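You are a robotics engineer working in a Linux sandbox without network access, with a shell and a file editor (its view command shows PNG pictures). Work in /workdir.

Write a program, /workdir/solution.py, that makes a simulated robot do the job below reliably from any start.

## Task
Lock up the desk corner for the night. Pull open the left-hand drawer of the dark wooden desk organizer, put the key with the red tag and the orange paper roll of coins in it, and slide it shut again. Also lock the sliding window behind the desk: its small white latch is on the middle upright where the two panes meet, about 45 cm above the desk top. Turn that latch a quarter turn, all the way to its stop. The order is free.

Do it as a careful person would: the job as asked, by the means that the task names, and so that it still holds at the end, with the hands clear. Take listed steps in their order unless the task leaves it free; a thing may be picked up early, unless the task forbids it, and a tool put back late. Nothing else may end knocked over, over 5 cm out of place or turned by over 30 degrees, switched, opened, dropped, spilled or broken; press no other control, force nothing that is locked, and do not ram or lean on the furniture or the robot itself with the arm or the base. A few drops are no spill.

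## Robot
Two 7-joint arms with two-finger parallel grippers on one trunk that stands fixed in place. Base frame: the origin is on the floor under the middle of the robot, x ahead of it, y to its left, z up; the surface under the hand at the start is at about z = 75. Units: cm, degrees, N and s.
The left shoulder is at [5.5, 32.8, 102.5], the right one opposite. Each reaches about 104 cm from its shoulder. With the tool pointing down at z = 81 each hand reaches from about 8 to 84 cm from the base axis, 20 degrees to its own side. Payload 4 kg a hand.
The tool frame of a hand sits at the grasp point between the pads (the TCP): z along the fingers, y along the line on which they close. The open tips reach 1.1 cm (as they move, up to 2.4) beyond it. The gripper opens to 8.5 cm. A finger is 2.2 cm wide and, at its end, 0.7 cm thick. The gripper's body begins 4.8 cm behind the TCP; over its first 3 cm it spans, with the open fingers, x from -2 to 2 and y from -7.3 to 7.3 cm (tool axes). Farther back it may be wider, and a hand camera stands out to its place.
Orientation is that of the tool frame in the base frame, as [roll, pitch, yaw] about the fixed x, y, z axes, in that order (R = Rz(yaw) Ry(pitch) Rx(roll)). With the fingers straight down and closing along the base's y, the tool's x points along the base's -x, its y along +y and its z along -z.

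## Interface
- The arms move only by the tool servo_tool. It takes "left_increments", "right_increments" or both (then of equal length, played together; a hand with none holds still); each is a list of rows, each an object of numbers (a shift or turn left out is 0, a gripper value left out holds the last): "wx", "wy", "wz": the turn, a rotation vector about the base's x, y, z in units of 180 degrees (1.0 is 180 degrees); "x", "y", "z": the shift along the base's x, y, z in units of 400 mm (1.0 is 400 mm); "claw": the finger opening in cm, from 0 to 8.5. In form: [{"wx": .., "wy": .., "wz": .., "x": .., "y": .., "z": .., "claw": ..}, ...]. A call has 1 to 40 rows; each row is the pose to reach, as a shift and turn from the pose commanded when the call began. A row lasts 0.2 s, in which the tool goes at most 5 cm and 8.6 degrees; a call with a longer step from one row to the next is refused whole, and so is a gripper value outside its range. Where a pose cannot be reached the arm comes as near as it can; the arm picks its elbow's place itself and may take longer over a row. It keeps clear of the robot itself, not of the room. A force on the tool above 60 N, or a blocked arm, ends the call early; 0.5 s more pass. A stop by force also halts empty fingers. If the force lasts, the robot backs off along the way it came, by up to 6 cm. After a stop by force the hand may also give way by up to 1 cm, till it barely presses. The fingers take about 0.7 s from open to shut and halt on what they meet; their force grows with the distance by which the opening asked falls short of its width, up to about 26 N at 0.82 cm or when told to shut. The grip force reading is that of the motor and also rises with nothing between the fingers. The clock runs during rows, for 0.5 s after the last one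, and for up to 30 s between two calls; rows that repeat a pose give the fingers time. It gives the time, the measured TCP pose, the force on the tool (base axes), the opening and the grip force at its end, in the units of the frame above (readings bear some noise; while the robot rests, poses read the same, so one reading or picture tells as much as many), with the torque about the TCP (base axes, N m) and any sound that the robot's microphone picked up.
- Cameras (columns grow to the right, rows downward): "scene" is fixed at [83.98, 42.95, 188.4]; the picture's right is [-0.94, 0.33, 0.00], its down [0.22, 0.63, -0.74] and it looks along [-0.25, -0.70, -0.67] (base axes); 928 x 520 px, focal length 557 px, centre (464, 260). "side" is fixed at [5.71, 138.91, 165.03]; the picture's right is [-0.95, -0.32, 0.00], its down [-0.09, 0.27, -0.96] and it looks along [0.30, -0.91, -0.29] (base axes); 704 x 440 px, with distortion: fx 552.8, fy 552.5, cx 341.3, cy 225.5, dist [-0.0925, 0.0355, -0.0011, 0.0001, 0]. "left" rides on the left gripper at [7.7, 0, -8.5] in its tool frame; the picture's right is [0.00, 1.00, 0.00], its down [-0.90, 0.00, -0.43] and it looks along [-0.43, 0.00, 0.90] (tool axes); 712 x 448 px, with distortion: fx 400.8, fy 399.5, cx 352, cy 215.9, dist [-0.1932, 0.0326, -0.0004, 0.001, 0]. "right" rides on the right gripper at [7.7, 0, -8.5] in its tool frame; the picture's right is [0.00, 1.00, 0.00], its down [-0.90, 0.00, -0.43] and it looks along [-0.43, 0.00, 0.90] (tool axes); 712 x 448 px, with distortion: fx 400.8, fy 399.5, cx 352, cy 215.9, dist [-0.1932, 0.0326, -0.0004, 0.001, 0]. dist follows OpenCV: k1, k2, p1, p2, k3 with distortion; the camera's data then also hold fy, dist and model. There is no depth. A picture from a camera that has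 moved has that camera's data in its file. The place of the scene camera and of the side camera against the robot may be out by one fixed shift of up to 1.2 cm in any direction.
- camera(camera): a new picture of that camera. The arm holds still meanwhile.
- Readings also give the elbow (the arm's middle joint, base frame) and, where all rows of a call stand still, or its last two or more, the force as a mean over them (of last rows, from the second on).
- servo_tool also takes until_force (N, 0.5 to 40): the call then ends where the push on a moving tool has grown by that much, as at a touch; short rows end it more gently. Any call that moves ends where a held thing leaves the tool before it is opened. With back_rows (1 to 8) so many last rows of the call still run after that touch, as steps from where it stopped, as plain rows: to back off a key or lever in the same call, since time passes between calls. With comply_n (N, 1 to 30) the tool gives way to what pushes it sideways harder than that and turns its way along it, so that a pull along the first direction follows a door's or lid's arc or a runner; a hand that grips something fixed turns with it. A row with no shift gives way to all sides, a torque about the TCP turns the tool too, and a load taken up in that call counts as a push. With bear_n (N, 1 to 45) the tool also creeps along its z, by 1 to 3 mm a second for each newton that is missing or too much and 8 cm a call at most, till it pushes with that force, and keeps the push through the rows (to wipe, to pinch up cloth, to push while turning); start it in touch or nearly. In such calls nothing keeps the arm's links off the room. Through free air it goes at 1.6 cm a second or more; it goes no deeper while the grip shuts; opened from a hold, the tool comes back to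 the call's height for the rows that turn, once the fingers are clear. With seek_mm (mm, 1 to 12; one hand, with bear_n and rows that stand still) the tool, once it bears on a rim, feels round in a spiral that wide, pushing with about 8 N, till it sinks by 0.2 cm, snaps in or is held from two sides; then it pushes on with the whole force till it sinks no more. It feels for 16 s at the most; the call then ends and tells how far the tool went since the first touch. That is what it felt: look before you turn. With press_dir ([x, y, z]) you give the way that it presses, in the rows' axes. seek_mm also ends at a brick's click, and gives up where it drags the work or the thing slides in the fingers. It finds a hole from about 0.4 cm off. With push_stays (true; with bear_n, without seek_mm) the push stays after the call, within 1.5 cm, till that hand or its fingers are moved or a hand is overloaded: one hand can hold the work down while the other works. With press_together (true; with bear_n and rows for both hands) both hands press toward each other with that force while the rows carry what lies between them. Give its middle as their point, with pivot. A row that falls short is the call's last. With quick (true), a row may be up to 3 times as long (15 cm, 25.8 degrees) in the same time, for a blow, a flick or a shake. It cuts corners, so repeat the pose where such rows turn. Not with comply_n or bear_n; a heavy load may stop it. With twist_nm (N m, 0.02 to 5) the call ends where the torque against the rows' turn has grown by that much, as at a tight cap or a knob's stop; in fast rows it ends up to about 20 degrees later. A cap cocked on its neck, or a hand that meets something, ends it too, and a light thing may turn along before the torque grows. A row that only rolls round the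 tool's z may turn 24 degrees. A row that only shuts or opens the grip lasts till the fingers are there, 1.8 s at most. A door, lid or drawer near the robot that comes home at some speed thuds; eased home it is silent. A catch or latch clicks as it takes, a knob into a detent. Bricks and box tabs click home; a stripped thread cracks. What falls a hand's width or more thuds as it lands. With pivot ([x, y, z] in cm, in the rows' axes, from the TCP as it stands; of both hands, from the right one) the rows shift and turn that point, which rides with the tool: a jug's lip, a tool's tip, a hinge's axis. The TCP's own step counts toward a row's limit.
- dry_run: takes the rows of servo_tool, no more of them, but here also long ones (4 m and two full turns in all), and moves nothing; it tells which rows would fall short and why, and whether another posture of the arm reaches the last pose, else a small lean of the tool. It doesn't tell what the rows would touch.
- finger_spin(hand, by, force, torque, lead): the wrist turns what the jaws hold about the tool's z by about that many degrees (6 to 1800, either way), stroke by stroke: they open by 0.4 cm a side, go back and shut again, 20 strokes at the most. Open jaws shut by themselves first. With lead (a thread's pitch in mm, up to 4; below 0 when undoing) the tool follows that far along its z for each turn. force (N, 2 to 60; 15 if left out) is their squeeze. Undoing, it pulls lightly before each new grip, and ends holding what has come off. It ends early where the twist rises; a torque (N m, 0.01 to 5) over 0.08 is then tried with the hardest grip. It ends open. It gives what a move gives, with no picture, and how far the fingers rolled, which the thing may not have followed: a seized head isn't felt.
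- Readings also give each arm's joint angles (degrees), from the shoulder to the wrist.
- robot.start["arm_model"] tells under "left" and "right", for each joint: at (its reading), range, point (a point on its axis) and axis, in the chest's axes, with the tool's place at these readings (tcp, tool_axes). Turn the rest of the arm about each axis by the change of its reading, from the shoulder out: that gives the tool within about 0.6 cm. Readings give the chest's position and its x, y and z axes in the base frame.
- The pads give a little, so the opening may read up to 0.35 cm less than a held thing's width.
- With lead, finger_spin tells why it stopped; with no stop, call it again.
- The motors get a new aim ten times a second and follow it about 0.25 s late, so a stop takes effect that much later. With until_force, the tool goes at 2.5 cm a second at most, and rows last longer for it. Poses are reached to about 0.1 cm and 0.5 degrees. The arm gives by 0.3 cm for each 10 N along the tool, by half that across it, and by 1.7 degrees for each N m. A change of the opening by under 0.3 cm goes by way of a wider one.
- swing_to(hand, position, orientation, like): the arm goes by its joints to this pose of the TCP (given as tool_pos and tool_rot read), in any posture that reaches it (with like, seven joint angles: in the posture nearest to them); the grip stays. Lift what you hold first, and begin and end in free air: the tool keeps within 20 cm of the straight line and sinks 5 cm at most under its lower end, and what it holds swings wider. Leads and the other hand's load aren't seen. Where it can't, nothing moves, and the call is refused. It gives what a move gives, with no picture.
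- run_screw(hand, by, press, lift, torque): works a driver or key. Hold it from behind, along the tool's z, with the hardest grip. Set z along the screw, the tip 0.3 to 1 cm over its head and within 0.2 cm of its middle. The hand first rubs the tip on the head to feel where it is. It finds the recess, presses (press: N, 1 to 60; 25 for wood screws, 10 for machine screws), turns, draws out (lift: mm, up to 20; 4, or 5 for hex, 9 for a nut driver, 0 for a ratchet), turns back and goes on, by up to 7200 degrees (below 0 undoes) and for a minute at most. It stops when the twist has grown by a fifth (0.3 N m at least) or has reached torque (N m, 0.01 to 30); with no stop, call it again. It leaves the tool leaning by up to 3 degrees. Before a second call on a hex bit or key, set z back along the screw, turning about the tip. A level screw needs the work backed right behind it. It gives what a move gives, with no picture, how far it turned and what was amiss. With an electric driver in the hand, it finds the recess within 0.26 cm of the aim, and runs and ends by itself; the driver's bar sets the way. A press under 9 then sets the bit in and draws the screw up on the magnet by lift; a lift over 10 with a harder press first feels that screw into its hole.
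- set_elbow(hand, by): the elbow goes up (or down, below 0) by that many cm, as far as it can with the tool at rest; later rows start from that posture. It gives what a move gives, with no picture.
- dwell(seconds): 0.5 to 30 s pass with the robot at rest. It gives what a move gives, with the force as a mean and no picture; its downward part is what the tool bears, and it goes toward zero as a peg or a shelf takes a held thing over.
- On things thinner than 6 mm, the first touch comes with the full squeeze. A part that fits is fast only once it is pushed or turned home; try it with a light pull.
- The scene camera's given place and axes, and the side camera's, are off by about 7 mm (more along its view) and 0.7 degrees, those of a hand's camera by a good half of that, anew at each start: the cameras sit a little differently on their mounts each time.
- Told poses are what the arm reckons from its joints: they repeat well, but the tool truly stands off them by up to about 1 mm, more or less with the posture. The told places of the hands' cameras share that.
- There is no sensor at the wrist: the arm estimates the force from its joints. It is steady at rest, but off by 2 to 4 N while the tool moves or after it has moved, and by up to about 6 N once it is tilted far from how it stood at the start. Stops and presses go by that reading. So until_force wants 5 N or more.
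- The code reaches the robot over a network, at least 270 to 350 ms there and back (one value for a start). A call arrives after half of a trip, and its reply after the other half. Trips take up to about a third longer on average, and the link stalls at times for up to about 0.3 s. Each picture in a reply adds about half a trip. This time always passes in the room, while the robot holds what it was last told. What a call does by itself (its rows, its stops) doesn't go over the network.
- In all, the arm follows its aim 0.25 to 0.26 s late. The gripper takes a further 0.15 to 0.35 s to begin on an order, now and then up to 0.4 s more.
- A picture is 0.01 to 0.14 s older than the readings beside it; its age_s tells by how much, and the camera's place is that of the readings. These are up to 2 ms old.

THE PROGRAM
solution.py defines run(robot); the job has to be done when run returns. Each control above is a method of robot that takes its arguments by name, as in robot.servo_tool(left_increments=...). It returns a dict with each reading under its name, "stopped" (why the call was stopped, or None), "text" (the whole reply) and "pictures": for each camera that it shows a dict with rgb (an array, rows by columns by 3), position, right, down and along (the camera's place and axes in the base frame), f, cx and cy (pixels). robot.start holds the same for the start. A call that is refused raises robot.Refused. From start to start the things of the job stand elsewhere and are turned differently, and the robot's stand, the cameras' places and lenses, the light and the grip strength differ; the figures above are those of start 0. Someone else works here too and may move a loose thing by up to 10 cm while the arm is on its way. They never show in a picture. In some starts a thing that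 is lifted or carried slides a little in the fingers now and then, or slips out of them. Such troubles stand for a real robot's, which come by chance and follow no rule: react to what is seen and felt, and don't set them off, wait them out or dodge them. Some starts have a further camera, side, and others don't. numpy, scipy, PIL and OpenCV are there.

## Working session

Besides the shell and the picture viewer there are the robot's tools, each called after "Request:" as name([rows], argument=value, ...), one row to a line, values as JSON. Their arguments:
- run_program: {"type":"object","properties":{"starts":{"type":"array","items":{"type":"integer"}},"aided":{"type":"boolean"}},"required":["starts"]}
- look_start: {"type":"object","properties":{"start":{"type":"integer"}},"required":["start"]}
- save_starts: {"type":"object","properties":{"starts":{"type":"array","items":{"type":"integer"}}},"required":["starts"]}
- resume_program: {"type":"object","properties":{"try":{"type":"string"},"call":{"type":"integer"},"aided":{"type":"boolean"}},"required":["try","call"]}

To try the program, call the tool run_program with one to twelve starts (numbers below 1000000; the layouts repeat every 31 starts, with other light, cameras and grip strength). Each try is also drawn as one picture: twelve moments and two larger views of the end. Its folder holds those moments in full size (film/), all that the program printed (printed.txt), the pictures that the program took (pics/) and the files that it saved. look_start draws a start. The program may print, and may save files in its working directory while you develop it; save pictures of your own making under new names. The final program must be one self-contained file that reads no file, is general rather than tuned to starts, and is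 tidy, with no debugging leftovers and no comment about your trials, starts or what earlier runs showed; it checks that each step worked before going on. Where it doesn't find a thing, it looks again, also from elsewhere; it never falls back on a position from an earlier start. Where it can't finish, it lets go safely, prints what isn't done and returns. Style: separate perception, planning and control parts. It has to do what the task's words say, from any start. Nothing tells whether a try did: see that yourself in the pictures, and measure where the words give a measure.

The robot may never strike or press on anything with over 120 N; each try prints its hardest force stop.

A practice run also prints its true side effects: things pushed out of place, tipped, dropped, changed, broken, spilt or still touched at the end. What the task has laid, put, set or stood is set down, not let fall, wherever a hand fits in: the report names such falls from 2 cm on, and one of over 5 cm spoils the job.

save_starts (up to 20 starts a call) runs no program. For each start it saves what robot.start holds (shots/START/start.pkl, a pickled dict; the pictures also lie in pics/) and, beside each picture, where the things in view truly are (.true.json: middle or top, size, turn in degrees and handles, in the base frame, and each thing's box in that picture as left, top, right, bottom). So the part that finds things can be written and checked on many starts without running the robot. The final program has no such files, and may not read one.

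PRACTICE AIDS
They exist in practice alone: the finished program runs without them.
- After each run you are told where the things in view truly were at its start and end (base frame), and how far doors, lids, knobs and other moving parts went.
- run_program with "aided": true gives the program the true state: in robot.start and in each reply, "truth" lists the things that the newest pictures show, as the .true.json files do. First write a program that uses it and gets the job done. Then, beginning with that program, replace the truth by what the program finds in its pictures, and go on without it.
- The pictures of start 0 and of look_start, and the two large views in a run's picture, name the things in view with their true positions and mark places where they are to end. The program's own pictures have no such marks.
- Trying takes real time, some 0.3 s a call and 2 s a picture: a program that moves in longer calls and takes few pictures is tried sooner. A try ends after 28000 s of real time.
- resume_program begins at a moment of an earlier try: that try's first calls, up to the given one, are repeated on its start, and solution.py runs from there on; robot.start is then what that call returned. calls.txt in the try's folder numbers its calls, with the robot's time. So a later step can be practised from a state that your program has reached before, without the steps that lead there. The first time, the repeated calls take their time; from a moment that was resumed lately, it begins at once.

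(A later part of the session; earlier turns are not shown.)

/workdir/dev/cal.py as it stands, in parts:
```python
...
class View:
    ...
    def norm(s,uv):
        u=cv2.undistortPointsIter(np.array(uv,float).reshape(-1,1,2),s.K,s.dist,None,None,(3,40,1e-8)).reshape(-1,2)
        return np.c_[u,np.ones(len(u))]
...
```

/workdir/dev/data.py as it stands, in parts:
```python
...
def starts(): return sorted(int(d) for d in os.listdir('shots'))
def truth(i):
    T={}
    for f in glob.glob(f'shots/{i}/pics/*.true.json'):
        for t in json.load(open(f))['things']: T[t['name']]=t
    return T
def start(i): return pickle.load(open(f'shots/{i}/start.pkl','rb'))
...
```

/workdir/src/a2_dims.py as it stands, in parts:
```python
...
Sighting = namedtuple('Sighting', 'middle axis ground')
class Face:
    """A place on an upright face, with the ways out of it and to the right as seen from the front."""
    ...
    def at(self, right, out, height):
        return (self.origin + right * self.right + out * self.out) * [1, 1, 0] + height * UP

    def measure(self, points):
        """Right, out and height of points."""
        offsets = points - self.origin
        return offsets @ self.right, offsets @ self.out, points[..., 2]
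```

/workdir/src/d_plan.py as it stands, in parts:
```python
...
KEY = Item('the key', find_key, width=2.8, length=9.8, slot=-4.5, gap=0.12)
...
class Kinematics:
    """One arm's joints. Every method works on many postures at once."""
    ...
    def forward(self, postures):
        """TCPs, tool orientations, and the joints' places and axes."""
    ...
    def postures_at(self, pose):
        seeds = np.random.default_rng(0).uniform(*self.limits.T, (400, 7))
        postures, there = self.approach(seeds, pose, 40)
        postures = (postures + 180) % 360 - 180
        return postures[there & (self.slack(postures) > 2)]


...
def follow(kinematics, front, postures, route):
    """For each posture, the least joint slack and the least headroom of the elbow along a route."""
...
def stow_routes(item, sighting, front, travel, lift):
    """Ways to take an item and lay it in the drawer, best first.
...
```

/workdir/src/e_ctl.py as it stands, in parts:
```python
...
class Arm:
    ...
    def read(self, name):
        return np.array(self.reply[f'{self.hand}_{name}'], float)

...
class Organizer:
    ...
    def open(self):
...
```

```bash
cd /workdir && cat src/d_plan.py
```

```text
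# ======================================================================================
# Planning
# ======================================================================================

Item = namedtuple('Item', 'name find width length slot gap')
ROLL = Item('the roll of coins', find_roll, width=2.4, length=7.1, slot=4.5, gap=0.3)
KEY = Item('the key', find_key, width=2.8, length=9.8, slot=-4.5, gap=0.12)

KNOB_OPENING = 3.0


class Kinematics:
    """One arm's joints. Every method works on many postures at once."""

    def __init__(self, start, hand):
        model = start['arm_model'][hand]
        chest, origin = np.array(start['chest axes']).T, np.array(start['chest position'])
        self.rest, self.limits = np.array(model['at']), np.array(model['range'])
        self.points = np.array(model['point']) @ chest.T + origin
        self.axes = np.array([unit(axis) for axis in model['axis']]) @ chest.T
        self.tcp = chest @ np.array(model['tcp']) + origin
        self.tool = from_angles(start[f'{hand}_tool_rot'])
        self.shoulder = self.points[1]

    def forward(self, postures):
        """TCPs, tool orientations, and the joints' places and axes."""
        turned, moved = np.tile(np.eye(3), (len(postures), 1, 1)), np.zeros((len(postures), 3))
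        joints, axes = [], []
        for point, axis, angles in zip(self.points, self.axes, np.radians(postures - self.rest).T):
            joints.append(turned @ point + moved)
            axes.append(turned @ axis)
            turned = turned @ Rotation.from_rotvec(angles[:, None] * axis).as_matrix()
            moved = joints[-1] - turned @ point
        return turned @ self.tcp + moved, turned @ self.tool, np.stack(joints, 1), np.stack(axes, 1)

    def approach(self, postures, pose, steps):
        """The postures after some steps towards a pose, and whether they have got there."""
        for step in range(steps + 1):
            tcp, tool, joints, axes = self.forward(postures)
            turn = Rotation.from_matrix(pose.tool @ tool.transpose(0, 2, 1)).as_rotvec()
            error = np.hstack([pose.place - tcp, 30 * turn])
            if step == steps:
                return postures, np.linalg.norm(error, axis=1) < 0.2
            effect = np.concatenate([np.cross(axes, tcp[:, None] - joints), 30 * axes], 2)
            weights = np.linalg.solve(effect.transpose(0, 2, 1) @ effect + np.eye(6), error[..., None])
            change = np.degrees(effect @ weights)[..., 0]
            postures = postures + change * np.minimum(1, 25 / (np.abs(change).max(1, keepdims=True) + 1e-9))

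    def slack(self, postures):
        """Degrees to the nearest joint limit."""
        return np.minimum(postures - self.limits[:, 0], self.limits[:, 1] - postures).min(1)

    def postures_at(self, pose):
        seeds = np.random.default_rng(0).uniform(*self.limits.T, (400, 7))
        postures, there = self.approach(seeds, pose, 40)
        postures = (postures + 180) % 360 - 180
        return postures[there & (self.slack(postures) > 2)]


def headroom(front, points, radii):
    """How far balls round these points stay above the heights that are known to be free."""
    right, out, height = front.measure(points)
    right, out = right + radii, out - radii
    free = np.select([out < -TOP_DEPTH - 32, (right > LEFT_END + TOP_LENGTH + 16) & (out < 14),
                      out < -TOP_DEPTH - 2, out < 14],
                     [CLEAR_OF_DESK + 60, CLEAR_OF_DESK + 15, CLEAR_OF_DESK, CLEAR_OF_TOP], DESK_HEIGHT + 5)
    return (height - radii - free).min(1)


def follow(kinematics, front, postures, route):
    """For each posture, the least joint slack and the least headroom of the elbow along a route."""
    slack, room = kinematics.slack(postures), np.full(len(postures), np.inf)
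    for start, end in zip(route, route[1:]):
        shift, turn = end.place - start.place, turn_between(start.tool, end.tool)
        count = int(max(np.linalg.norm(shift) / 4, np.linalg.norm(turn) / 10)) + 1
        for share in np.arange(1, count + 1) / count:
            pose = Pose(start.place + shift * share, rotation(turn * share) @ start.tool)
            postures, there = kinematics.approach(postures, pose, 3)
            slack = np.minimum(slack, np.where(there, kinematics.slack(postures), -90))
            joints = kinematics.forward(postures)[2]
            forearm = np.stack([joints[:, 3], (joints[:, 3] + joints[:, 5]) / 2], 1)
            room = np.minimum(room, headroom(front, forearm, np.array([7.0, 6.0])))
    return slack, room


def swing_room(kinematics, front, start, postures):
    """For each posture, how well a swing to it keeps above the desk and near the straight line."""
    first, last = kinematics.forward(start[None])[0], kinematics.forward(postures)[0]
    room = np.full(len(postures), np.inf)
    for share in span(0.05, 0.95, 0.05):
        tcp, tool, joints, _ = kinematics.forward(start + (postures - start) * share)
        parts = np.stack([tcp, tcp - 11 * tool[:, :, 2], joints[:, 5], joints[:, 3]], 1)
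        astray = np.linalg.norm(tcp - first - (last - first) * share, axis=1)
        sunk = np.minimum(first[:, 2], last[:, 2]) - tcp[:, 2]
        room = np.minimum.reduce([room, headroom(front, parts, np.array([4.0, 9.0, 6.0, 7.0])),
                                  22 - astray, 7 - sunk])
    return room


def route_in_reach(kinematics, front, posture, pose, routes):
    """The first of the routes that the arm can follow from where it is, or None."""
    for route in routes:
        slack, room = follow(kinematics, front, posture[None], [pose] + route)
        if slack[0] > 6 and room[0] > 0:
            return route
    return None


def swings_for(kinematics, front, posture, station, routes):
    """Ways to swing to the station and follow one of the routes, best first: (route, pose, posture)."""
    options = []
    for rank, route in enumerate(routes):
        pose = Pose(station, route[0].tool)
        postures = kinematics.postures_at(pose)
        if len(postures):
            slack, room = follow(kinematics, front, postures, [pose] + route)
            score = (3 * np.minimum(slack, 20) + 3 * np.minimum(room, 15) - 5 * rank
                     + 6 * np.minimum(swing_room(kinematics, front, posture, postures), 2)
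                     - 0.08 * np.abs(postures - posture).sum(1))
            options += [(score[i], route, pose, postures[i])
                        for i in np.argsort(-score)[:3] if slack[i] > 0 and room[i] > -3]
    return [option[1:] for option in sorted(options, key=lambda option: -option[0])]


def station_for(front, shoulder):
    """A place high before the organizer, as near its left drawer as a hand that points down can get."""
    right, out, _ = front.measure(shoulder)
    sideways = np.sqrt(max(44 ** 2 - (out - 8) ** 2, 0))
    return front.at(np.clip(4.0, right - sideways, right + sideways), 8, CLEAR_OF_DESK + 2)


def leaning(front, tilt, bank=0.0):
    """Fingers down, tilted towards the organizer and banked to its right; the camera is on the near side."""
    return spin(front.out, bank) @ frame(spin(front.right, tilt) @ -UP, front.out)


def viewpoint(target, tool, distance):
    """The pose from which the hand's camera has the target in the middle of its picture."""
    return Pose(target - tool @ (CAMERA_PLACE + distance * CAMERA_SIGHT), tool)


def knob_pose(front, tool, out, up=0.0):
    """The fingers on both sides of the knob's line, with the corners of the pads this far out."""
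    return Pose(front.at(0, out, KNOB_HEIGHT - 0.5 + up) - tool @ [-1.1, 0, 2.4], tool)


def drawer_routes(front, start, end):
    """Ways down to the knob, along with it from one travel to another, and up again; best first."""
    tools = [leaning(front, *lean) for lean in ((20, 0), (20, 10), (20, -10), (30, 0), (17, 16), (17, -16))]
    return [[knob_pose(front, tool, start + 2, 7), knob_pose(front, tool, start + 0.3),
             knob_pose(front, tool, end + 0.3), knob_pose(front, tool, end + 2, 7)] for tool in tools]


def surface_height(front, travel, points):
    """The height of the desk, the organizer or its open drawer under points."""
    right, out, _ = front.measure(points)
    along = right - LEFT_END
    on_top = (along > 0) & (along < TOP_LENGTH) & (out < TOP_EDGE) & (out > TOP_EDGE - TOP_DEPTH)
    on_rim = on_top & ((along < 1.4) | (along > TOP_LENGTH - 1.4))
    inside = (np.abs(right) < DRAWER_HALF) & (out >= TOP_EDGE) & (out < travel + INSIDE_OUT)
    on_wall = (np.abs(right) < DRAWER_HALF + 1.4) & (out >= TOP_EDGE) & (out < travel + FRONT_OUT)
    behind = (out < TOP_EDGE - TOP_DEPTH - 1) & (along > 0)
    return np.select([on_rim, on_top, inside, on_wall, behind],
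                     [RIM_HEIGHT, TOP_HEIGHT, FLOOR_HEIGHT, WALL_HEIGHT, CLEAR_OF_DESK], DESK_HEIGHT)


def hand_outline(opening):
    """The corners of the hand that come nearest to things below it, in the tool's frame."""
    half, tip = opening / 2, tip_reach(opening)
    corners = [(1.1, half, tip), (1.1, half + 0.75, tip), (0.9, half + 1.3, tip - 1.2),
               (1.6, half + 2.2, tip - 4.1), (1.6, half + 3.05, tip - 4.8), (2.0, 6.9, -7.0)]
    corners += [(-x, y, z) for x, y, z in corners] + [(10.0, 2.1, -8.0), (-6.5, 3.0, -8.0), (8.0, 4.6, -14.0)]
    return np.vstack([corners, np.array(corners) * [1, -1, 1]])


def holding_pose(item, spot, tool):
    """The hand round an item whose underside is at this spot."""
    return Pose(spot + UP * (item.gap + tip_reach(item.width)), tool)


def stow_routes(item, sighting, front, travel, lift):
    """Ways to take an item and lay it in the drawer, best first.

    A route is: above the item, at it, lifted, behind the drawer's mouth, over it, and down into it.
    The roll goes in lengthwise. The key is longer than the mouth is deep: it goes in crosswise and
    is turned inside, with its blade under the top."""
    mouth = (TOP_EDGE + travel + INSIDE_OUT) / 2
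    spot = sighting.middle * [1, 1, 0] + UP * sighting.ground
    carry = TOP_HEIGHT + lift
    options = []
    for side in (1, -1):
        tool = frame(-UP, side * sighting.axis)
        grasp = holding_pose(item, spot, tool)
        corners = grasp.place + hand_outline(item.width + 1.6) @ tool.T
        if (surface_height(front, travel, corners) > corners[:, 2]).any():
            continue
        for way in (1, -1):
            entry = frame(-UP, side * way * (front.right if item is KEY else front.out))
            last = frame(-UP, -side * front.out) if item is KEY else entry
            route = [Pose(grasp.place + UP * (max(sighting.ground, TOP_HEIGHT) - sighting.ground + 5), tool), grasp,
                     holding_pose(item, spot * [1, 1, 0] + UP * carry, tool),
                     holding_pose(item, front.at(item.slot, -4.5, carry), entry)]
            if item is KEY:
                route += [holding_pose(item, front.at(item.slot, mouth + 0.3, carry), entry),
                          holding_pose(item, front.at(item.slot, mouth + 0.3, FLOOR_HEIGHT + 3.4), entry),
                          holding_pose(item, front.at(item.slot, mouth - 0.7, FLOOR_HEIGHT + 3.0), last),
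                          holding_pose(item, front.at(item.slot, mouth - 0.7, FLOOR_HEIGHT), last)]
            else:
                route += [holding_pose(item, front.at(item.slot, mouth, carry), entry),
                          holding_pose(item, front.at(item.slot, mouth, FLOOR_HEIGHT), entry)]
            cost = np.linalg.norm(turn_between(tool, entry)) - 30 * (tool[:, 0] + last[:, 0]) @ front.out
            options.append((cost, route))
    return [route for _, route in sorted(options, key=lambda option: option[0])]


def latch_pose(latch, out, angle=0.0):
    """The fingers round the paddle, their tips this far before the upright, turned with it by an angle."""
    tool = spin(latch.out, angle) @ frame(-latch.out, latch.right)
    return Pose(latch.origin + latch.out * (out + tip_reach(1.0)) - 0.5 * tool[:, 0], tool)


def latch_route(latch):
    """A view from straight before the latch, then round it, onto it, and through its turn."""
    return [Pose(latch.origin + latch.out * 9 - UP * 1.0, frame(-latch.out, UP)), latch_pose(latch, 6.0),
            latch_pose(latch, 0.0), latch_pose(latch, 1.0, 100.0)]
```

```bash
cd /workdir && cat src/e_ctl.py; cat build.sh; cat dev/debug.py
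```

```text
# ======================================================================================
# Control
# ======================================================================================

class Trouble(Exception):
    """A step did not work."""


class Arm:
    """One arm, with its readings and its camera."""

    def __init__(self, robot, hand):
        self.robot, self.hand, self.reply = robot, hand, robot.start
        self.kinematics = Kinematics(robot.start, hand)
        self.home = (self.pose, self.posture)
        self.held = None
        self.samples = [robot.start['pictures'][hand]]
        self.shift = self.calibration()

    def read(self, name):
        return np.array(self.reply[f'{self.hand}_{name}'], float)

    @property
    def pose(self):
        return Pose(self.read('tool_pos'), from_angles(self.read('tool_rot')))

    @property
    def posture(self):
        return self.read('joint angles')

    @property
    def opening(self):
        return float(self.read('grip_width'))

    def calibration(self):
        return camera_shift(self.samples, *self.home[0], float(self.robot.start[f'{self.hand}_grip_width']))

    def look(self, calibrate=False):
        """A new view. With `calibrate`, its open fingers also serve to place the camera more exactly."""
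        picture = self.robot.camera(camera=self.hand)['pictures'][self.hand]
        if calibrate and self.opening > OPEN - 0.1:
            self.samples.append(picture)
            self.shift = self.calibration()
        view = View(picture, self.shift)
        view.hide_fingers(*self.pose, self.opening)
        return view

    def play(self, shift=(0, 0, 0), turn=(0, 0, 0), step=3.5, turn_step=7.0, claw=None, **options):
        """An even move from where the hand is. Tells whether something stopped it."""
        count = int(np.ceil(max(np.linalg.norm(shift) / step, np.linalg.norm(turn) / turn_step, 1)))
        count = min(count, 40)
        goal = np.concatenate([np.divide(shift, 40), np.divide(turn, 180)])
        rows = [dict(zip(('x', 'y', 'z', 'wx', 'wy', 'wz'), (goal * (row + 1) / count).tolist()))
                for row in range(count)]
        if claw is not None:
            rows[0]['claw'] = float(claw)
        try:
            self.reply = self.robot.servo_tool(**{f'{self.hand}_increments': rows}, **options)
        except self.robot.Refused as refusal:
            raise Trouble(f'a move was refused: {refusal}') from None
        if self.held and self.opening < 0.5 * self.held.width:
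            name, self.held = self.held.name, None
            raise Trouble(f'{name} slipped out of the fingers')
        return bool(self.reply['stopped'])

    def off(self, pose):
        return pose.place - self.pose.place, turn_between(self.pose.tool, pose.tool)

    def go(self, pose, claw=None, step=3.5, within=0.4):
        """A move through free air."""
        for _ in range(3):
            if self.play(*self.off(pose), step=step, claw=claw):
                raise Trouble(f'the arm was stopped: {self.reply["stopped"]}')
            distance, angle = map(np.linalg.norm, self.off(pose))
            if distance < within and angle < 1.5:
                return
        if distance > 2 * within or angle > 3:
            raise Trouble('a pose is out of reach')

    def feel(self, pose, force=7.0, step=0.4, expect=0.0):
        """A slow move that ends at a touch. Tells how far short of the pose it ended, or None without a touch.

        The force reading drifts, so a touch counts only within `expect` of the pose or if it comes twice."""
        short = np.inf
        for _ in range(5):
            if not self.play(*self.off(pose), step=step, turn_step=4.0, until_force=force):
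                return None
            before, short = short, np.linalg.norm(self.off(pose)[0])
            if short < expect or before - short < 0.25:
                break
        return short

    def grip(self, opening, **options):
        self.play(claw=opening, **options)

    def swing(self, pose, posture):
        """Tells whether the arm could swing to the pose."""
        try:
            self.reply = self.robot.swing_to(hand=self.hand, position=pose.place.tolist(),
                                             orientation=to_angles(pose.tool).tolist(), like=posture.tolist())
        except self.robot.Refused:
            return False
        if self.reply['stopped']:
            raise Trouble(f'the arm was stopped: {self.reply["stopped"]}')
        return True

    def withdraw(self, front):
        """Straight up from the organizer, then towards the station as far as the arm gets."""
        place, tool = self.pose
        if place[2] < CLEAR_OF_TOP + 3:
            self.go(Pose(place * [1, 1, 0] + UP * (CLEAR_OF_TOP + 3), tool), within=2.0)
        if place[2] < CLEAR_OF_DESK:
            self.play(station_for(front, self.kinematics.shoulder) - self.pose.place)

    def prepare(self, front, routes, station=None):
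        """Picks one of the routes, and first swings to another posture if none can be followed from this one."""
        route = route_in_reach(self.kinematics, front, self.posture, self.pose, routes)
        if route is not None:
            return route
        self.withdraw(front)
        station = station_for(front, self.kinematics.shoulder) if station is None else station
        for route, pose, posture in swings_for(self.kinematics, front, self.posture, station, routes)[:6]:
            if self.swing(pose, posture):
                return route
        raise Trouble('the arm has no way to get there')


class Organizer:
    """The work at the desk organizer."""

    def __init__(self, robot):
        self.robot = robot
        self.arm = self.front = None
        self.travel = 0.0

    def start_views(self):
        start, views = self.robot.start, []
        for name, picture in start['pictures'].items():
            views.append(View(picture))
            if name in ('left', 'right'):
                views[-1].hide_fingers(np.array(start[f'{name}_tool_pos']), from_angles(start[f'{name}_tool_rot']),
                                       start[f'{name}_grip_width'])
        return views

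    def locate(self, crew):
        """Finds the left drawer: roughly in all cameras, then from above, then from close before it."""
        views = self.start_views()
        for attempt in range(4):
            guesses = organizer_guesses(views)
            guess = guesses[max(attempt - 1, 0) % len(guesses)]
            self.arm = arm = crew.nearest(guess, guess.origin)
            above = Pose(station_for(guess, arm.kinematics.shoulder), leaning(guess, 10))
            before = viewpoint(guess.at(2, 0, KNOB_HEIGHT), leaning(guess, 15), 27)
            routes = [[above, before] + route for route in drawer_routes(guess, 0.0, DRAWER_TRAVEL)]
            try:
                arm.prepare(guess, routes)
            except Trouble:
                continue
            arm.go(above, claw=OPEN, within=2.0)
            views.append(arm.look(calibrate=True))
            front = square_up(views[-1], guess)
            if front is None:
                continue
            arm.go(viewpoint(front.at(2, 0, KNOB_HEIGHT), leaning(front, 15), 27), within=1.0)
            views.append(arm.look(calibrate=True))
            self.front = find_knob(views[-1], square_up(views[-1], front) or front, 8.0)
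            if self.front is not None:
                return
            arm.withdraw(guess)
        raise Trouble('the organizer was not found')

    def see_knob(self, tool, travel):
        """The knob as seen from just above it, with the drawer about this far out."""
        for up, reach in ((7.0, 2.0), (10.0, 4.0)):
            self.arm.go(knob_pose(self.front, tool, travel + 2, up), claw=OPEN, within=1.0)
            knob = find_knob(self.arm.look(), Face(self.front.at(0, travel, KNOB_HEIGHT), self.front.out), reach)
            if knob is not None:
                return knob
        raise Trouble('the knob is not to be seen')

    def reach_front(self, tool):
        """Brings the fingers down on both sides of the knob, just before the drawer's front."""
        self.arm.go(knob_pose(self.front, tool, self.travel + 1.0, 3.0), claw=KNOB_OPENING, step=2.0)
        if self.arm.feel(knob_pose(self.front, tool, self.travel + 0.3), force=10) is not None:
            raise Trouble('something is in the way of the knob')

    def leave_front(self, tool):
        self.arm.grip(KNOB_OPENING)
        self.arm.go(knob_pose(self.front, tool, self.travel + 0.8, 3.0), step=1.0, within=1.0)

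    def open(self):
        arm = self.arm
        tool = arm.prepare(self.front, drawer_routes(self.front, self.travel, DRAWER_TRAVEL))[0].tool
        if self.travel < 0.5:
            self.front, self.travel = self.see_knob(tool, 0.0), 0.0
        front = self.front
        self.reach_front(tool)
        if self.travel == 0.0:
            if arm.feel(knob_pose(front, tool, FRONT_OUT - 1.0), force=6, step=0.15, expect=1.6) is None:
                raise Trouble("the drawer's front was not felt")
            arm.play(front.out * 0.25)
        else:
            arm.go(knob_pose(front, tool, self.travel + FRONT_OUT + 0.2), step=0.5)
        arm.grip(0.0, comply_n=6)
        if 0.7 < arm.opening < 1.7:
            start = arm.pose.place
            arm.play(front.out * (DRAWER_TRAVEL - 0.15 - self.travel), step=0.5, until_force=22)
            self.travel += (arm.pose.place - start) @ front.out
        self.leave_front(tool)
        self.travel = front.measure(self.see_knob(tool, self.travel).origin)[1]
        if self.travel < DRAWER_TRAVEL - 0.7:
            raise Trouble('the drawer did not come out')

    def shut(self):
        arm, front = self.arm, self.front
        tool = arm.prepare(front, drawer_routes(front, self.travel, 0.0))[0].tool
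        arm.go(knob_pose(front, tool, self.travel + 2, 7.0))
        self.reach_front(tool)
        short = None
        if self.travel > 1.5:
            short = arm.feel(knob_pose(front, tool, FRONT_OUT + 1.2), force=16, step=0.5)
        if short is None:
            arm.feel(knob_pose(front, tool, FRONT_OUT - 0.6), force=9, step=0.1, expect=0.62)
        self.travel = max((arm.pose.place - knob_pose(front, tool, FRONT_OUT).place) @ front.out, 0.0)
        self.leave_front(tool)
        self.travel = front.measure(self.see_knob(tool, self.travel).origin)[1]
        if self.travel > 0.25:
            raise Trouble('the drawer did not go home')

    def sight(self, item, view):
        """The item on the organizer, in its drawer or on the desk about it, or None."""
        front = self.front
        for ground in (TOP_HEIGHT, FLOOR_HEIGHT, DESK_HEIGHT):
            for sighting in item.find(view, front.at(8, -2, ground), 38):
                rim = view.slide(sighting.middle, UP * max(sighting.middle[2], WALL_HEIGHT + 0.5), UP)
                under = surface_height(front, self.travel, rim)
                if abs(under - ground) < 0.8 or (ground, under) == (FLOOR_HEIGHT, WALL_HEIGHT):
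                    return sighting
        return None

    def search(self, item):
        """Looks for the item from one place after another."""
        for right, out, tilt, distance in ((1, -3, 0, 29), (0, 2, 12, 28), (12, -6, 0, 29), (-10, -5, 5, 29),
                                           (8, 0, 10, 38)):
            pose = viewpoint(self.front.at(right, out, TOP_HEIGHT), leaning(self.front, tilt), distance)
            turned = [Pose(pose.place, spin(UP, angle) @ pose.tool) for angle in (0, 45, -45)]
            try:
                pose, = self.arm.prepare(self.front, [[option] for option in turned])
                self.arm.go(pose, claw=OPEN, within=2.0)
            except Trouble:
                continue
            sighting = self.sight(item, self.arm.look())
            if sighting is not None:
                return sighting
        raise Trouble(f'{item.name} is not to be seen')

    def in_fingers(self, item):
        """Where the held item's middle is along the fingers' width, or None if it can't be made out."""
        place, tool = self.arm.pose
        under = place - UP * (item.gap + tip_reach(item.width))
        for sighting in item.find(self.arm.look(), under, 7):
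            if abs((sighting.middle - place) @ tool[:, 1]) < 0.8:
                return (sighting.middle - place) @ tool[:, 0]
        return None

    def take(self, item, sighting, lift):
        """Grips the item where it lies now, and gives the route on which it goes into the drawer."""
        arm, opening = self.arm, item.width + 1.6
        for _ in range(5):
            routes = stow_routes(item, sighting, self.front, self.travel, lift)
            if not routes:
                raise Trouble(f'the hand does not fit round {item.name}')
            route = arm.prepare(self.front, routes)
            if np.linalg.norm(arm.off(route[0])[0]) < 1.0 and np.linalg.norm(arm.off(route[0])[1]) < 10:
                break
            arm.go(route[0], claw=OPEN, step=2.5)
            sighting = self.sight(item, arm.look())
            if sighting is None or sighting.ground == FLOOR_HEIGHT:
                raise Trouble(f'{item.name} is no longer where it was')
        grasp = route[1]
        arm.go(Pose(grasp.place + UP * 3.2, grasp.tool), claw=opening, step=1.0, within=0.15)
        down = grasp.place - UP * (item.gap + 0.7)
        short = arm.feel(Pose(down, grasp.tool), force=6, step=0.2, expect=1.0)
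        if short is None or short > 1.0:
            raise Trouble(f'the fingers did not come down beside {item.name}')
        arm.play(UP * (item.gap + 0.1 + tip_reach(item.width) - tip_reach(opening)))
        arm.grip(0.0)
        offset = self.in_fingers(item) if abs(arm.opening - item.width) < 0.6 else np.inf
        if offset is not None and abs(offset) > 1.0:
            arm.grip(opening)
            raise Trouble(f'the fingers missed the middle of {item.name}')
        arm.held = item
        return route

    def lay_in(self, item, route):
        arm = self.arm
        arm.go(route[2], step=0.8)
        arm.go(route[3], step=1.5)
        offset = self.in_fingers(item) or 0.0
        route = [Pose(place - offset * tool[:, 0], tool) for place, tool in route[4:]]
        arm.go(route[0], step=1.5, within=0.2)
        for pose in route[1:-1]:
            if arm.feel(pose, force=8) is not None:
                raise Trouble(f'{item.name} caught on the drawer')
        floor = Pose(route[-1].place - UP * 0.7, route[-1].tool)
        short = arm.feel(floor, force=6, step=0.25, expect=1.4)
        if short is None or short > 3.0:
            raise Trouble(f'{item.name} did not come down on the floor of the drawer')
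        arm.held = None
        arm.grip(item.width + 1.2)
        arm.go(Pose(floor.place + UP * 14, floor.tool), step=1.5, within=1.0)

    def stow(self, item, lift):
        """Puts the item in the drawer and sees that it lies there."""
        for _ in range(6):
            sighting = self.search(item)
            if sighting.ground == FLOOR_HEIGHT:
                return
            try:
                self.lay_in(item, self.take(item, sighting, lift))
            except Trouble as trouble:
                print(f'Trying again: {trouble}.')
                self.let_go()
        if self.search(item).ground != FLOOR_HEIGHT:
            raise Trouble(f'{item.name} would not go in')

    def let_go(self):
        """Sets down what the hand holds, and lifts the hand clear."""
        arm = self.arm
        try:
            if arm.held:
                arm.feel(Pose(arm.pose.place - UP * 12, arm.pose.tool), force=6, step=0.3)
                arm.held, opening = None, arm.opening + 1.2
                arm.grip(opening)
        except Trouble as trouble:
            print(f'While setting it down: {trouble}.')
        arm.held = None
        arm.play(UP * max(TOP_HEIGHT + 9 - arm.pose.place[2], 0.0), step=0.5, until_force=20)


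class Window:
    """The work at the window's latch."""

    def __init__(self, crew, front):
        self.front = front
        self.arm = crew.nearest(front, front.at(LEFT_END + TOP_LENGTH / 2, -50, LATCH_HEIGHT))
        self.latch = None

    def overview(self, right, out):
        return Pose(self.front.at(right, out, LATCH_HEIGHT + 5), frame(-self.front.out, UP))

    def locate(self):
        """Finds the upright from two places, then the latch on it from closer by."""
        arm, front = self.arm, self.front
        for middle in (16.0, 30.0, 2.0):
            first, second = self.overview(middle - 8, -24), self.overview(middle + 8, -24)
            ahead = Face(front.at(middle + 8, -60, LATCH_HEIGHT), front.out)
            arm.withdraw(front)
            arm.prepare(front, [[first, second] + latch_route(ahead)], first.place)
            views = []
            for pose in (first, second):
                arm.go(pose, claw=OPEN, within=2.0)
                views.append(arm.look())
            upright = find_upright(views, Face(front.at(middle, -24, LATCH_HEIGHT), front.out))
            if upright is None:
                continue
            arm.go(Pose(upright.at(0, 22, LATCH_HEIGHT + 3), first.tool), within=1.0)
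            view = arm.look()
            upright = centre_on_upright(view, square_to_rail(view, upright))
            self.latch = upright and find_paddle(view, upright, 9.0)
            if self.latch is not None:
                return
        raise Trouble('the open latch was not found')

    def lock(self):
        arm, latch = self.arm, self.latch
        route = latch_route(latch)
        arm.prepare(self.front, [route], latch.at(0, 34, latch.origin[2] + 3))
        arm.go(route[0], claw=OPEN)
        latch = centre_on_upright(arm.look(), latch)
        if latch is None:
            raise Trouble('the upright is not to be seen')
        arm.go(latch_pose(latch, 6.0), claw=KNOB_OPENING, step=2.0, within=0.15)
        self.latch = latch = find_paddle(arm.look(), latch, 1.5)
        if latch is None:
            raise Trouble('the latch is not to be seen')
        arm.go(latch_pose(latch, 4.0), step=1.0, within=0.12)
        short = arm.feel(latch_pose(latch, -1.5), force=6, step=0.2, expect=2.2)
        if short is None or short > 2.9:
            raise Trouble('the fingers did not get round the latch')
        arm.play(latch.out * 1.1, step=0.6)
        arm.grip(0.0, comply_n=6)
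        if not 0.6 < arm.opening < 1.5:
            raise Trouble('the fingers missed the latch')
        stopped = self.turn()
        self.let_go()
        arm.go(route[0], claw=OPEN, within=1.0)
        if not stopped or find_paddle(arm.look(), latch, 1.5) is not None:
            raise Trouble('the latch did not reach its stop')

    def turn(self):
        """Turns the paddle downwards till its stop begins to prise the fingers apart; tells whether it did."""
        arm, out = self.arm, self.latch.out
        width, start = arm.opening, arm.pose.tool
        for angle in [21.0] * 4 + [2.5] * 9:
            arm.play(turn=out * angle, turn_step=3.5, pivot=(0.5 * arm.pose.tool[:, 0]).tolist())
            if arm.opening > width + 0.12:
                return turn_between(start, arm.pose.tool) @ out > 80
        return False

    def let_go(self):
        """Opens the fingers and draws them back from the window."""
        arm = self.arm
        arm.grip(max(arm.opening, KNOB_OPENING))
        if self.latch is not None:
            arm.play(self.latch.out * max(9.0 - self.latch.measure(arm.pose.place)[1], 0.0), step=1.0)


class Crew:
    """Both arms. One works at a time while the other waits where it began."""

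    def __init__(self, robot):
        self.arms = [Arm(robot, hand) for hand in ('right', 'left')]
        self.busy = None

    def nearest(self, front, place):
        arm = min(self.arms, key=lambda arm: np.linalg.norm(arm.kinematics.shoulder - place))
        if self.busy not in (None, arm):
            self.busy.withdraw(front)
            self.busy.swing(*self.busy.home)
        self.busy = arm
        return arm


def attempt(step, recover, times):
    """Runs a step till it works; gives None then, and otherwise what went wrong the last time."""
    problem = None
    for _ in range(times):
        try:
            step()
            return None
        except Trouble as trouble:
            problem = str(trouble)
            print(f'A step failed: {problem}.')
        try:
            recover()
        except Trouble as trouble:
            return f'{problem}, and then {trouble}'
    return problem


def run(robot):
    crew, organizer, undone = Crew(robot), Organizer(robot), {}

    def done(name, step, recover, times=3):
        problem = attempt(step, recover, times)
        if problem:
            undone[name] = problem
        return not problem

    if done('nothing is done', lambda: organizer.locate(crew), lambda: None, 2):
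        if done('the drawer is not opened, and nothing is put in it', organizer.open, organizer.let_go):
            roll_in = done(f'{ROLL.name} is not in the drawer', lambda: organizer.stow(ROLL, 1.8), organizer.let_go, 2)
            done(f'{KEY.name} is not in the drawer', lambda: organizer.stow(KEY, 1.5 if roll_in else 3.2),
                 organizer.let_go, 2)
        if organizer.travel > 0.25:
            done('the drawer is not shut', organizer.shut, organizer.let_go)
        window = Window(crew, organizer.front)
        done('the window is not locked', lambda: (window.locate(), window.lock()), window.let_go)
    for name, problem in undone.items():
        print(f'Not finished: {name} ({problem}).')
    if not undone:
        print('The key and the coins are in the shut drawer, and the window is locked.')
#!/bin/bash
cd /workdir
cat src/a_head.py src/a2_dims.py src/b_view.py src/c_org.py src/d_plan.py src/e_ctl.py > solution.py
[ "$1" = final ] || cat dev/debug.py >> solution.py
python3 -c "import ast;ast.parse(open('solution.py').read())" && wc -l solution.py


# ---- development only ----
import sys as _sys, traceback as _tb
np.set_printoptions(precision=2, suppress=True, linewidth=220)
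_run = run
class _Spy:
    def __init__(s, robot):
        s._r = robot; s.start = robot.start; s.Refused = robot.Refused; s.n = 0; s.T = {}
        s.note(robot.start)
    def note(s, reply):
        t = reply.get('truth') or []
        for x in (t['things'] if isinstance(t, dict) else t):
            if 'centre' in x: s.T[x['name']] = x
    def __getattr__(s, name):
        def call(**kw):
            who = [f.name for f in _tb.extract_stack()[:-1] if f.name not in ('play', '<lambda>', 'attempt', 'done', 'run', '<module>', '_run_code', '_run_module_as_main', '_i', '_s')][-3:]
            try: r = getattr(s._r, name)(**kw)
            except s.Refused as e:
                print('REFUSED', name, who, e); raise
            s.n += 1; s.note(r)
            h = kw.get('hand') or kw.get('camera') or ('left' if 'left_increments' in kw else 'right')
            if name == 'camera': print(s.n, 'PIC', h, '/'.join(who)); return r
            p = np.array(r[h + '_tool_pos']); d = _spy.front
            loc = np.array(d.measure(p)) if d else p
            extra = [l for l in r['text'].split('\n') if 'heard' in l or 'out of reach' in l]
            print(s.n, name[:5], '/'.join(who), f"t{r['clock']:.0f}", h[0], loc, 'w', r[h + '_grip_width'], 'F', r[h + '_wrist_force'], 'q', np.round(r[h + '_joint angles']).astype(int), 'ez', round(r[h + '_elbow'][2]), (r['stopped'] or '')[:170].replace('the force on the tool changed by as much as was asked; the commanded pose now lies on the row\'s line, as far along as the tool got', 'TOUCH'), *extra)
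            return r
        return call
def _ang(a, b): return round(float(np.degrees(np.arctan2(np.cross(a, b)[2], a @ b))), 2)
def _wrap(name, ref):
    f = globals()[name]
    def g(*a, **k):
        r = f(*a, **k); F = ref()
        print('   ', name, None if r is None else ((np.array(F.measure(r.origin)), _ang(F.out, r.out)) if F else (r.origin, r.out)))
        if name == 'find_knob' and r is not None and _spy.front is None: _spy.front = r
        return r
    globals()[name] = g
def _dr():
    d = _spy.T.get('stamp drawer'); return d and Face(d['handles'][0], d['axis'])
def _la():
    d = _spy.T.get('window latch'); return d and Face(np.array(d['pivot']) + 1.45 * unit(d['axis']), -np.array(d['axis']))
for _n in ('square_up', 'find_knob'): _wrap(_n, _dr)
for _n in ('find_upright', 'square_to_rail', 'centre_on_upright', 'find_paddle'): _wrap(_n, _la)
_sight, _inf = Organizer.sight, Organizer.in_fingers
def _s(self, item, view):
    r = _sight(self, item, view); t = _spy.T.get('coin roll' if item is ROLL else 'ignition key')
    print('    sight', item.name, r and (np.array(self.front.measure(r.middle)), _ang(self.front.right, r.axis)), '| true', t and (np.array(self.front.measure(np.array(t['centre']))), _ang(self.front.right, heading(t['yaw'] - (90 if item is KEY else 0))), t['tilt']))
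    return r
def _i(self, item, *a):
    r = _inf(self, item, *a); t = _spy.T.get('coin roll' if item is ROLL else 'ignition key'); p, R = self.arm.pose
    print('    in_fingers', r, '| true', t and ((np.array(t['centre']) - p) @ R, t['tilt'])); return r
Organizer.sight, Organizer.in_fingers = _s, _i
def run(robot):
    global _spy
    _spy = _Spy(robot); _spy.front = _dr()
    _run(_spy)
```

```bash
cd /workdir && cat dev/data.py && sed -n 1,80p dev/t_plan.py && sed -n 150,200p runs/010_start1/printed.txt
```

```text
import json,glob,pickle,os,cv2,numpy as np
def starts(): return sorted(int(d) for d in os.listdir('shots'))
def truth(i):
    T={}
    for f in glob.glob(f'shots/{i}/pics/*.true.json'):
        for t in json.load(open(f))['things']: T[t['name']]=t
    return T
def start(i): return pickle.load(open(f'shots/{i}/start.pkl','rb'))
def load(f):
    d=json.load(open(f[:-4]+'.json')); d['rgb']=cv2.imread(f)[...,::-1].copy(); return d
import sys,time; sys.path.insert(0,'.'); sys.path.insert(0,'dev')
from data import *
for f in ('a_head','a2_dims','b_view','c_org','d_plan'): exec(open(f'src/{f}.py').read())
np.set_printoptions(precision=0,suppress=True,linewidth=200)
print(leaning(Face([0,0,0],[1,0,0]),20).round(2)*100, latch_pose(Face([0,0,0],[1,0,0]),0,90).tool*100)
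for i in (0,1,2,3,4,37,34,10):
    s=start(i); T=truth(i); d=T['stamp drawer']; F=Face(d['handles'][0],d['axis']); K=Kinematics(s,'right'); q=np.array(s['right_joint angles']); P=Pose(np.array(s['right_tool_pos']),from_angles(s['right_tool_rot']))
    st=station_for(F,K.shoulder); above=Pose(st,leaning(F,10)); before=viewpoint(F.at(2,0,KNOB_HEIGHT),leaning(F,15),27)
    routes=[[above,before]+r for r in drawer_routes(F,0,11)]
    t=time.time(); r=route_in_reach(K,F,q,P,routes); t1=time.time(); S=swings_for(K,F,q,st,routes)
    print(i,'shoulder',np.array(F.measure(K.shoulder)),'station',np.array(F.measure(st)),q,'direct',r is not None,round(t1-t,1),round(time.time()-t1,1),len(S))
    for route,pose,po in S[:2]: print('    ',[x is route for x in routes].index(True),po,follow(K,F,po[None],[pose]+route),swing_room(K,F,q,po[None]))
109 PIC right locate/look
    find_upright (array([  0.1 ,  -0.08, 120.  ]), -1.25)
110 servo locate/go t211 r [ 26.31 -39.64 123.17] w 8.48 F [3.5, -1.4, -2.2] q [ 29  36  62 100 -41 -24   5] ez 136 
111 PIC right locate/look
    square_to_rail (array([  0.1 ,  -0.08, 120.  ]), 0.25)
    centre_on_upright (array([  0.07,  -0.08, 120.  ]), 0.25)
    find_paddle (array([  0.07,  -0.08, 121.94]), 0.25)
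112 servo lock/go t214 r [ 26.57 -52.61 120.89] w 8.48 F [5.2, -1.4, -2.1] q [  7  47  50  78 -34 -19  -2] ez 131 
113 PIC right lock/look
    centre_on_upright (array([  0.1 ,  -0.08, 121.94]), 0.25)
114 servo lock/go t218 r [ 25.96 -53.2  121.88] w 2.97 F [4.2, -2.4, -2.4] q [-10  40  18  75 -49 -28 -57] ez 134 
115 PIC right lock/look
    find_paddle (array([  0.1 ,  -0.08, 122.  ]), 0.25)
116 servo lock/go t220 r [ 25.88 -55.28 121.95] w 2.97 F [3.7, -0.9, -3.9] q [-11  43  19  70 -51 -26 -55] ez 133 
117 servo lock/feel t226 r [ 25.81 -58.91 122.01] w 2.97 F [1.0, -1.1, -2.6] q [-12  48  21  60 -58 -21 -49] ez 131 stopped in row 22 (right hand): TOUCH
118 servo lock t227 r [ 25.74 -57.85 122.06] w 2.97 F [4.7, -2.3, -3.2] q [-12  46  20  63 -55 -22 -52] ez 131 
119 servo lock/grip t228 r [ 25.72 -57.88 121.94] w 1.01 F [2.6, -1.6, -3.5] q [-11  47  21  63 -57 -23 -50] ez 131 
120 servo lock/turn t230 r [ 25.74 -57.87 121.78] w 1.01 F [5.2, -3.3, -2.0] q [ -8  48  28  64 -55 -21 -36] ez 131 
121 servo lock/turn t232 r [ 25.87 -57.9  121.66] w 1.01 F [4.1, -3.0, -2.0] q [ -5  49  35  64 -51 -18 -24] ez 130 
122 servo lock/turn t234 r [ 25.97 -57.87 121.59] w 1.01 F [4.7, -2.3, -1.1] q [ -2  50  42  65 -46 -16 -14] ez 129 
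123 servo lock/turn t236 r [ 26.15 -57.87 121.56] w 1.01 F [3.5, -3.0, -1.3] q [  0  52  48  65 -38 -13  -4] ez 128 
124 servo lock/turn t237 r [ 26.16 -57.87 121.56] w 1.01 F [5.9, -2.1, -1.3] q [  0  52  48  65 -37 -13  -3] ez 128 
125 servo lock/turn t238 r [ 26.18 -57.87 121.56] w 1.01 F [4.5, -2.7, -2.3] q [  0  52  49  65 -37 -13  -2] ez 128  heard: click
126 servo lock/turn t239 r [ 26.19 -57.87 121.56] w 1.01 F [4.6, -3.1, -1.1] q [  0  52  50  65 -36 -13  -2] ez 128 
127 servo lock/turn t240 r [ 26.19 -57.87 121.57] w 1.09 F [5.9, -4.2, -1.7] q [  0  52  50  66 -35 -13  -1] ez 128 
128 servo lock/turn t242 r [ 26.21 -57.87 121.57] w 1.2 F [6.8, -0.8, -2.4] q [  0  52  50  66 -33 -13   0] ez 128 
129 servo lock/let_go/grip t244 r [ 26.3  -57.91 121.57] w 2.97 F [4.4, -2.3, -2.7] q [  0  52  50  66 -32 -13   1] ez 128 
130 servo lock/let_go t246 r [ 26.51 -52.62 121.59] w 2.97 F [2.5, -2.5, -3.9] q [  6  46  49  78 -30 -20   1] ez 131 
131 servo lock/go t247 r [ 26.33 -52.57 120.93] w 8.48 F [2.8, -2.8, -2.4] q [  7  46  50  78 -34 -18  -1] ez 131 
132 PIC right lock/look
    find_paddle None
Not finished: the key is not in the drawer (the key would not go in).
```

```bash
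cd /workdir && cat > dev/t_key.py <<'EOF'
import sys,time; sys.path.insert(0,'.'); sys.path.insert(0,'dev')
from data import *
for f in ('a_head','a2_dims','b_view','c_org','d_plan'): exec(open(f'src/{f}.py').read())
np.set_printoptions(precision=0,suppress=True,linewidth=200)
for i in (1,2,3,4):
    s=start(i); T=truth(i); d=T['stamp drawer']; F=Face(d['handles'][0],d['axis']); K=Kinematics(s,'right')
    k=T['ignition key']; sg=Sighting(F.at(-9.44,-7.35,84.4),F.right,84.0)
    routes=stow_routes(KEY,sg,F,10.9,1.5)
    print(i,'shoulder',np.array(F.measure(K.shoulder)),len(routes))
    q=np.array([-141,-48,-118,55,-41,95,142.])
    for r in routes:
        print('  route cam dir grasp',np.array([r[1].tool[:,0]@F.right,r[1].tool[:,0]@F.out]),'entry',np.array([r[3].tool[:,0]@F.right,r[3].tool[:,0]@F.out]),'last',np.array([r[-1].tool[:,0]@F.right,r[-1].tool[:,0]@F.out]))
        P=K.postures_at(r[0]); print('     postures',len(P), [len(K.postures_at(p)) for p in r])
        if len(P):
            sl,ro=follow(K,F,P,r); j=np.argsort(-sl)[:3]; print('     ',sl[j],ro[j],P[j[0]])
        for p in r[:2]:
            print('     wrist dist',np.linalg.norm(p.place-31*p.tool[:,2]-K.shoulder))
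EOF
python3 dev/t_key.py
```

```text
1 shoulder [ 53.  28. 102.] 4
  route cam dir grasp [-1.  0.] entry [-1.  0.] last [-0.  1.]
     postures 0 [0, 300, 325, 199, 189, 206, 220, 224]
     wrist dist 74.3306108885465
     wrist dist 73.14577687867481
  route cam dir grasp [ 1. -0.] entry [ 1. -0.] last [ 0. -1.]
     postures 0 [0, 299, 315, 200, 178, 184, 224, 226]
     wrist dist 74.3306108885465
     wrist dist 73.14577687867481
  route cam dir grasp [-1.  0.] entry [ 1. -0.] last [-0.  1.]
     postures 0 [0, 300, 325, 200, 178, 184, 220, 224]
     wrist dist 74.3306108885465
     wrist dist 73.14577687867481
  route cam dir grasp [ 1. -0.] entry [-1.  0.] last [ 0. -1.]
     postures 0 [0, 299, 315, 199, 189, 206, 224, 226]
     wrist dist 74.3306108885465
     wrist dist 73.14577687867481
2 shoulder [ 58.  28. 102.] 4
  route cam dir grasp [-1.  0.] entry [-1.  0.] last [-0.  1.]
     postures 0 [0, 0, 0, 270, 197, 216, 229, 239]
     wrist dist 78.57987523632679
     wrist dist 77.45942003576488
  route cam dir grasp [ 1. -0.] entry [ 1. -0.] last [ 0. -1.]
     postures 0 [0, 0, 0, 271, 191, 200, 230, 249]
     wrist dist 78.57987523632679
     wrist dist 77.45942003576488
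  route cam dir grasp [-1.  0.] entry [ 1. -0.] last [-0.  1.]
     postures 0 [0, 0, 0, 271, 191, 200, 229, 239]
     wrist dist 78.57987523632679
     wrist dist 77.45942003576488
  route cam dir grasp [ 1. -0.] entry [-1.  0.] last [ 0. -1.]
     postures 0 [0, 0, 0, 270, 197, 216, 230, 249]
     wrist dist 78.57987523632679
     wrist dist 77.45942003576488
3 shoulder [ 23.  28. 102.] 4
  route cam dir grasp [-1.  0.] entry [-1.  0.] last [-0.  1.]
     postures 234 [234, 240, 237, 246, 202, 221, 215, 219]
      [26. 26. 26.] [13. 11. 11.] [-88.  56. -80.  91.  56.  81.   1.]
     wrist dist 51.85103454560927
     wrist dist 50.137757663963555
  route cam dir grasp [ 1. -0.] entry [ 1. -0.] last [ 0. -1.]
     postures 222 [222, 228, 229, 226, 181, 193, 209, 208]
      [25. 25. 25.] [14. 14. 14.] [ -88.   54.  -78.   91. -126.  -80.    3.]
     wrist dist 51.85103454560927
     wrist dist 50.137757663963555
  route cam dir grasp [-1.  0.] entry [ 1. -0.] last [-0.  1.]
     postures 234 [234, 240, 237, 226, 181, 193, 215, 219]
      [23. 23. 23.] [20. 19. 19.] [ -6.  57.  88.  94. 123. -86. -84.]
     wrist dist 51.85103454560927
     wrist dist 50.137757663963555
  route cam dir grasp [ 1. -0.] entry [-1.  0.] last [ 0. -1.]
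     postures 222 [222, 228, 229, 246, 202, 221, 209, 208]
      [25. 25. 25.] [22. 23. 23.] [ -65.   32.  -25.   92.   15.   59. -146.]
     wrist dist 51.85103454560927
     wrist dist 50.137757663963555
4 shoulder [ 43.  27. 102.] 4
  route cam dir grasp [-1.  0.] entry [-1.  0.] last [-0.  1.]
     postures 210 [210, 206, 210, 215, 213, 217, 238, 242]
      [40. 40. 40.] [20. 20. 20.] [ 9. 50. -2. 53.  1. 77. 33.]
     wrist dist 65.42579334495933
     wrist dist 64.07651203785748
  route cam dir grasp [ 1. -0.] entry [ 1. -0.] last [ 0. -1.]
     postures 205 [205, 210, 209, 205, 203, 208, 219, 224]
      [38. 38. 36.] [21. 21. 21.] [  21.   51.   29.   54.  -22.   79. -134.]
     wrist dist 65.42579334495933
     wrist dist 64.07651203785748
  route cam dir grasp [-1.  0.] entry [ 1. -0.] last [-0.  1.]
     postures 210 [210, 206, 210, 205, 203, 208, 238, 242]
      [24. 23. 23.] [17. 17. 17.] [  34.   63.   73.   55.  122.  -93. -119.]
     wrist dist 65.42579334495933
     wrist dist 64.07651203785748
  route cam dir grasp [ 1. -0.] entry [-1.  0.] last [ 0. -1.]
     postures 205 [205, 210, 209, 215, 213, 217, 219, 224]
      [38. 38. 38.] [21. 21. 21.] [  18.   51.   22.   54.  -17.   78. -137.]
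     wrist dist 65.42579334495933
     wrist dist 64.07651203785748
```

```bash
cd /workdir && cat > tmp/k.py <<'EOF'
import sys,time; sys.path.insert(0,'.'); sys.path.insert(0,'dev')
from data import *
for f in ('a_head','a2_dims','b_view','c_org','d_plan'): exec(open(f'src/{f}.py').read())
np.set_printoptions(precision=2,suppress=True,linewidth=200)
for i in (1,3):
  s=start(i); K=Kinematics(s,'right')
  print(K.points, K.tcp, K.tool[:,2]); print(np.linalg.norm(np.diff(K.points,axis=0),axis=1), (K.tcp-K.points[5])@K.tool)
  for j4 in (2,8,14,20,30):
    q=K.rest.copy(); q[3]=j4; t,R,J,A=K.forward(q[None]); print(j4,np.linalg.norm(J[0,5]-J[0,1]))
for i in starts():
  if i<20:
    s=start(i); T=truth(i); d=T['stamp drawer']; F=Face(d['handles'][0],d['axis']); K=Kinematics(s,'right'); k=T['ignition key']; r=T['coin roll']
    print(i,np.array(F.measure(K.shoulder)),'key',np.array(F.measure(np.array(k['centre']))),round((k['yaw']-90-np.degrees(np.arctan2(F.right[1],F.right[0]))+180)%360-180),'roll',np.array(F.measure(np.array(r['centre']))),round((r['yaw']-np.degrees(np.arctan2(F.right[1],F.right[0]))+90)%180-90))
EOF
python3 tmp/k.py
```

```text
[[  6.01 -33.    89.64]
 [  5.5  -32.82 102.48]
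 [  7.46 -25.32 122.05]
 [ 10.35 -17.53 141.39]
 [ 28.33 -27.98 142.94]
 [ 37.31 -33.53 143.84]
 [ 37.32 -33.51 127.09]] [ 37.33 -33.5  112.89] [ 0.  0. -1.]
[12.85 21.05 21.05 20.85 10.59 16.75] [-0.02  0.03 30.95]
2 73.51002918756087
8 73.31849856670725
14 72.93031958998996
20 72.3466255831769
30 70.94421973358041
[[  6.01 -33.    89.64]
 [  5.48 -32.93 102.48]
 [  4.59 -34.66 123.44]
 [  4.93 -36.27 144.42]
 [ 12.72 -55.61 144.1 ]
 [ 16.38 -65.55 143.92]
 [ 16.39 -65.54 127.18]] [ 16.38 -65.55 112.97] [-0.  0. -1.]
[12.85 21.05 21.04 20.85 10.59 16.74] [ 0.   -0.   30.95]
2 73.50024787371379
8 73.32225073516007
14 72.94755956045078
20 72.37726771885579
30 70.99689929372818
0 [ 53.09  27.59 102.47] key [-9.34 -7.59 84.4 ] 2 roll [ 5.22 -5.38 85.2 ] -18
1 [ 53.07  27.56 102.48] key [-9.34 -7.59 84.4 ] 2 roll [12.4  -4.38 85.2 ] 85
2 [ 58.09  27.5  102.47] key [-9.41 -7.52 84.4 ] 2 roll [ 9.64 -4.37 85.2 ] 58
3 [ 23.26  27.58 102.48] key [-9.43 -7.52 84.4 ] 2 roll [ 2.02 -5.96 85.2 ] 28
4 [ 42.54  27.   102.48] key [-9.34 -7.59 84.4 ] 2 roll [ 2.24 -5.86 85.2 ] -66
5 [ 53.06  27.57 102.46] key [-9.34 -7.59 84.4 ] 2 roll [ 8.76 -7.82 85.2 ] -5
6 [ 23.26  27.56 102.5 ] key [-9.43 -7.52 84.4 ] 2 roll [ 2.25 -8.37 85.2 ] -27
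7 [ 53.07  27.55 102.49] key [-9.34 -7.59 84.4 ] 2 roll [ 1.6  -6.06 85.2 ] 78
8 [ 52.48  26.65 102.48] key [-9.34 -7.59 84.4 ] 2 roll [  4.02 -10.37  85.2 ] -24
9 [ 53.08  27.58 102.47] key [-9.34 -7.59 84.4 ] 2 roll [ 2.69 -4.89 85.2 ] 28
10 [ 42.54  27.   102.48] key [-9.34 -7.59 84.4 ] 2 roll [11.78 -3.59 85.2 ] 51
11 [ 53.09  27.6  102.48] key [-9.34 -7.59 84.4 ] 2 roll [ 8.96 -8.32 85.2 ] -7
12 [ 52.51  26.68 102.48] key [-9.34 -7.59 84.4 ] 2 roll [ 4.06 -4.15 85.2 ] 34
13 [ 42.53  27.02 102.47] key [-9.34 -7.59 84.4 ] 2 roll [ 2.   -6.78 85.2 ] -12
14 [ 53.07  27.58 102.47] key [-9.34 -7.59 84.4 ] 2 roll [ 4.87 -2.97 85.2 ] 17
15 [ 53.07  27.57 102.49] key [-9.34 -7.59 84.4 ] 2 roll [ 9.25 -8.04 85.2 ] 76
16 [ 53.08  27.58 102.49] key [-9.34 -7.59 84.4 ] 2 roll [11.89 -7.48 85.2 ] -14
17 [ 42.53  27.01 102.49] key [-9.34 -7.59 84.4 ] 2 roll [ 9.13 -4.71 85.2 ] 67
18 [ 53.31  27.31 102.49] key [-9.34 -7.59 84.4 ] 2 roll [10.66 -5.89 85.2 ] 43
19 [ 53.33  27.24 102.49] key [-9.34 -7.59 84.4 ] 2 roll [ 8.24 -3.91 85.2 ] 61
```

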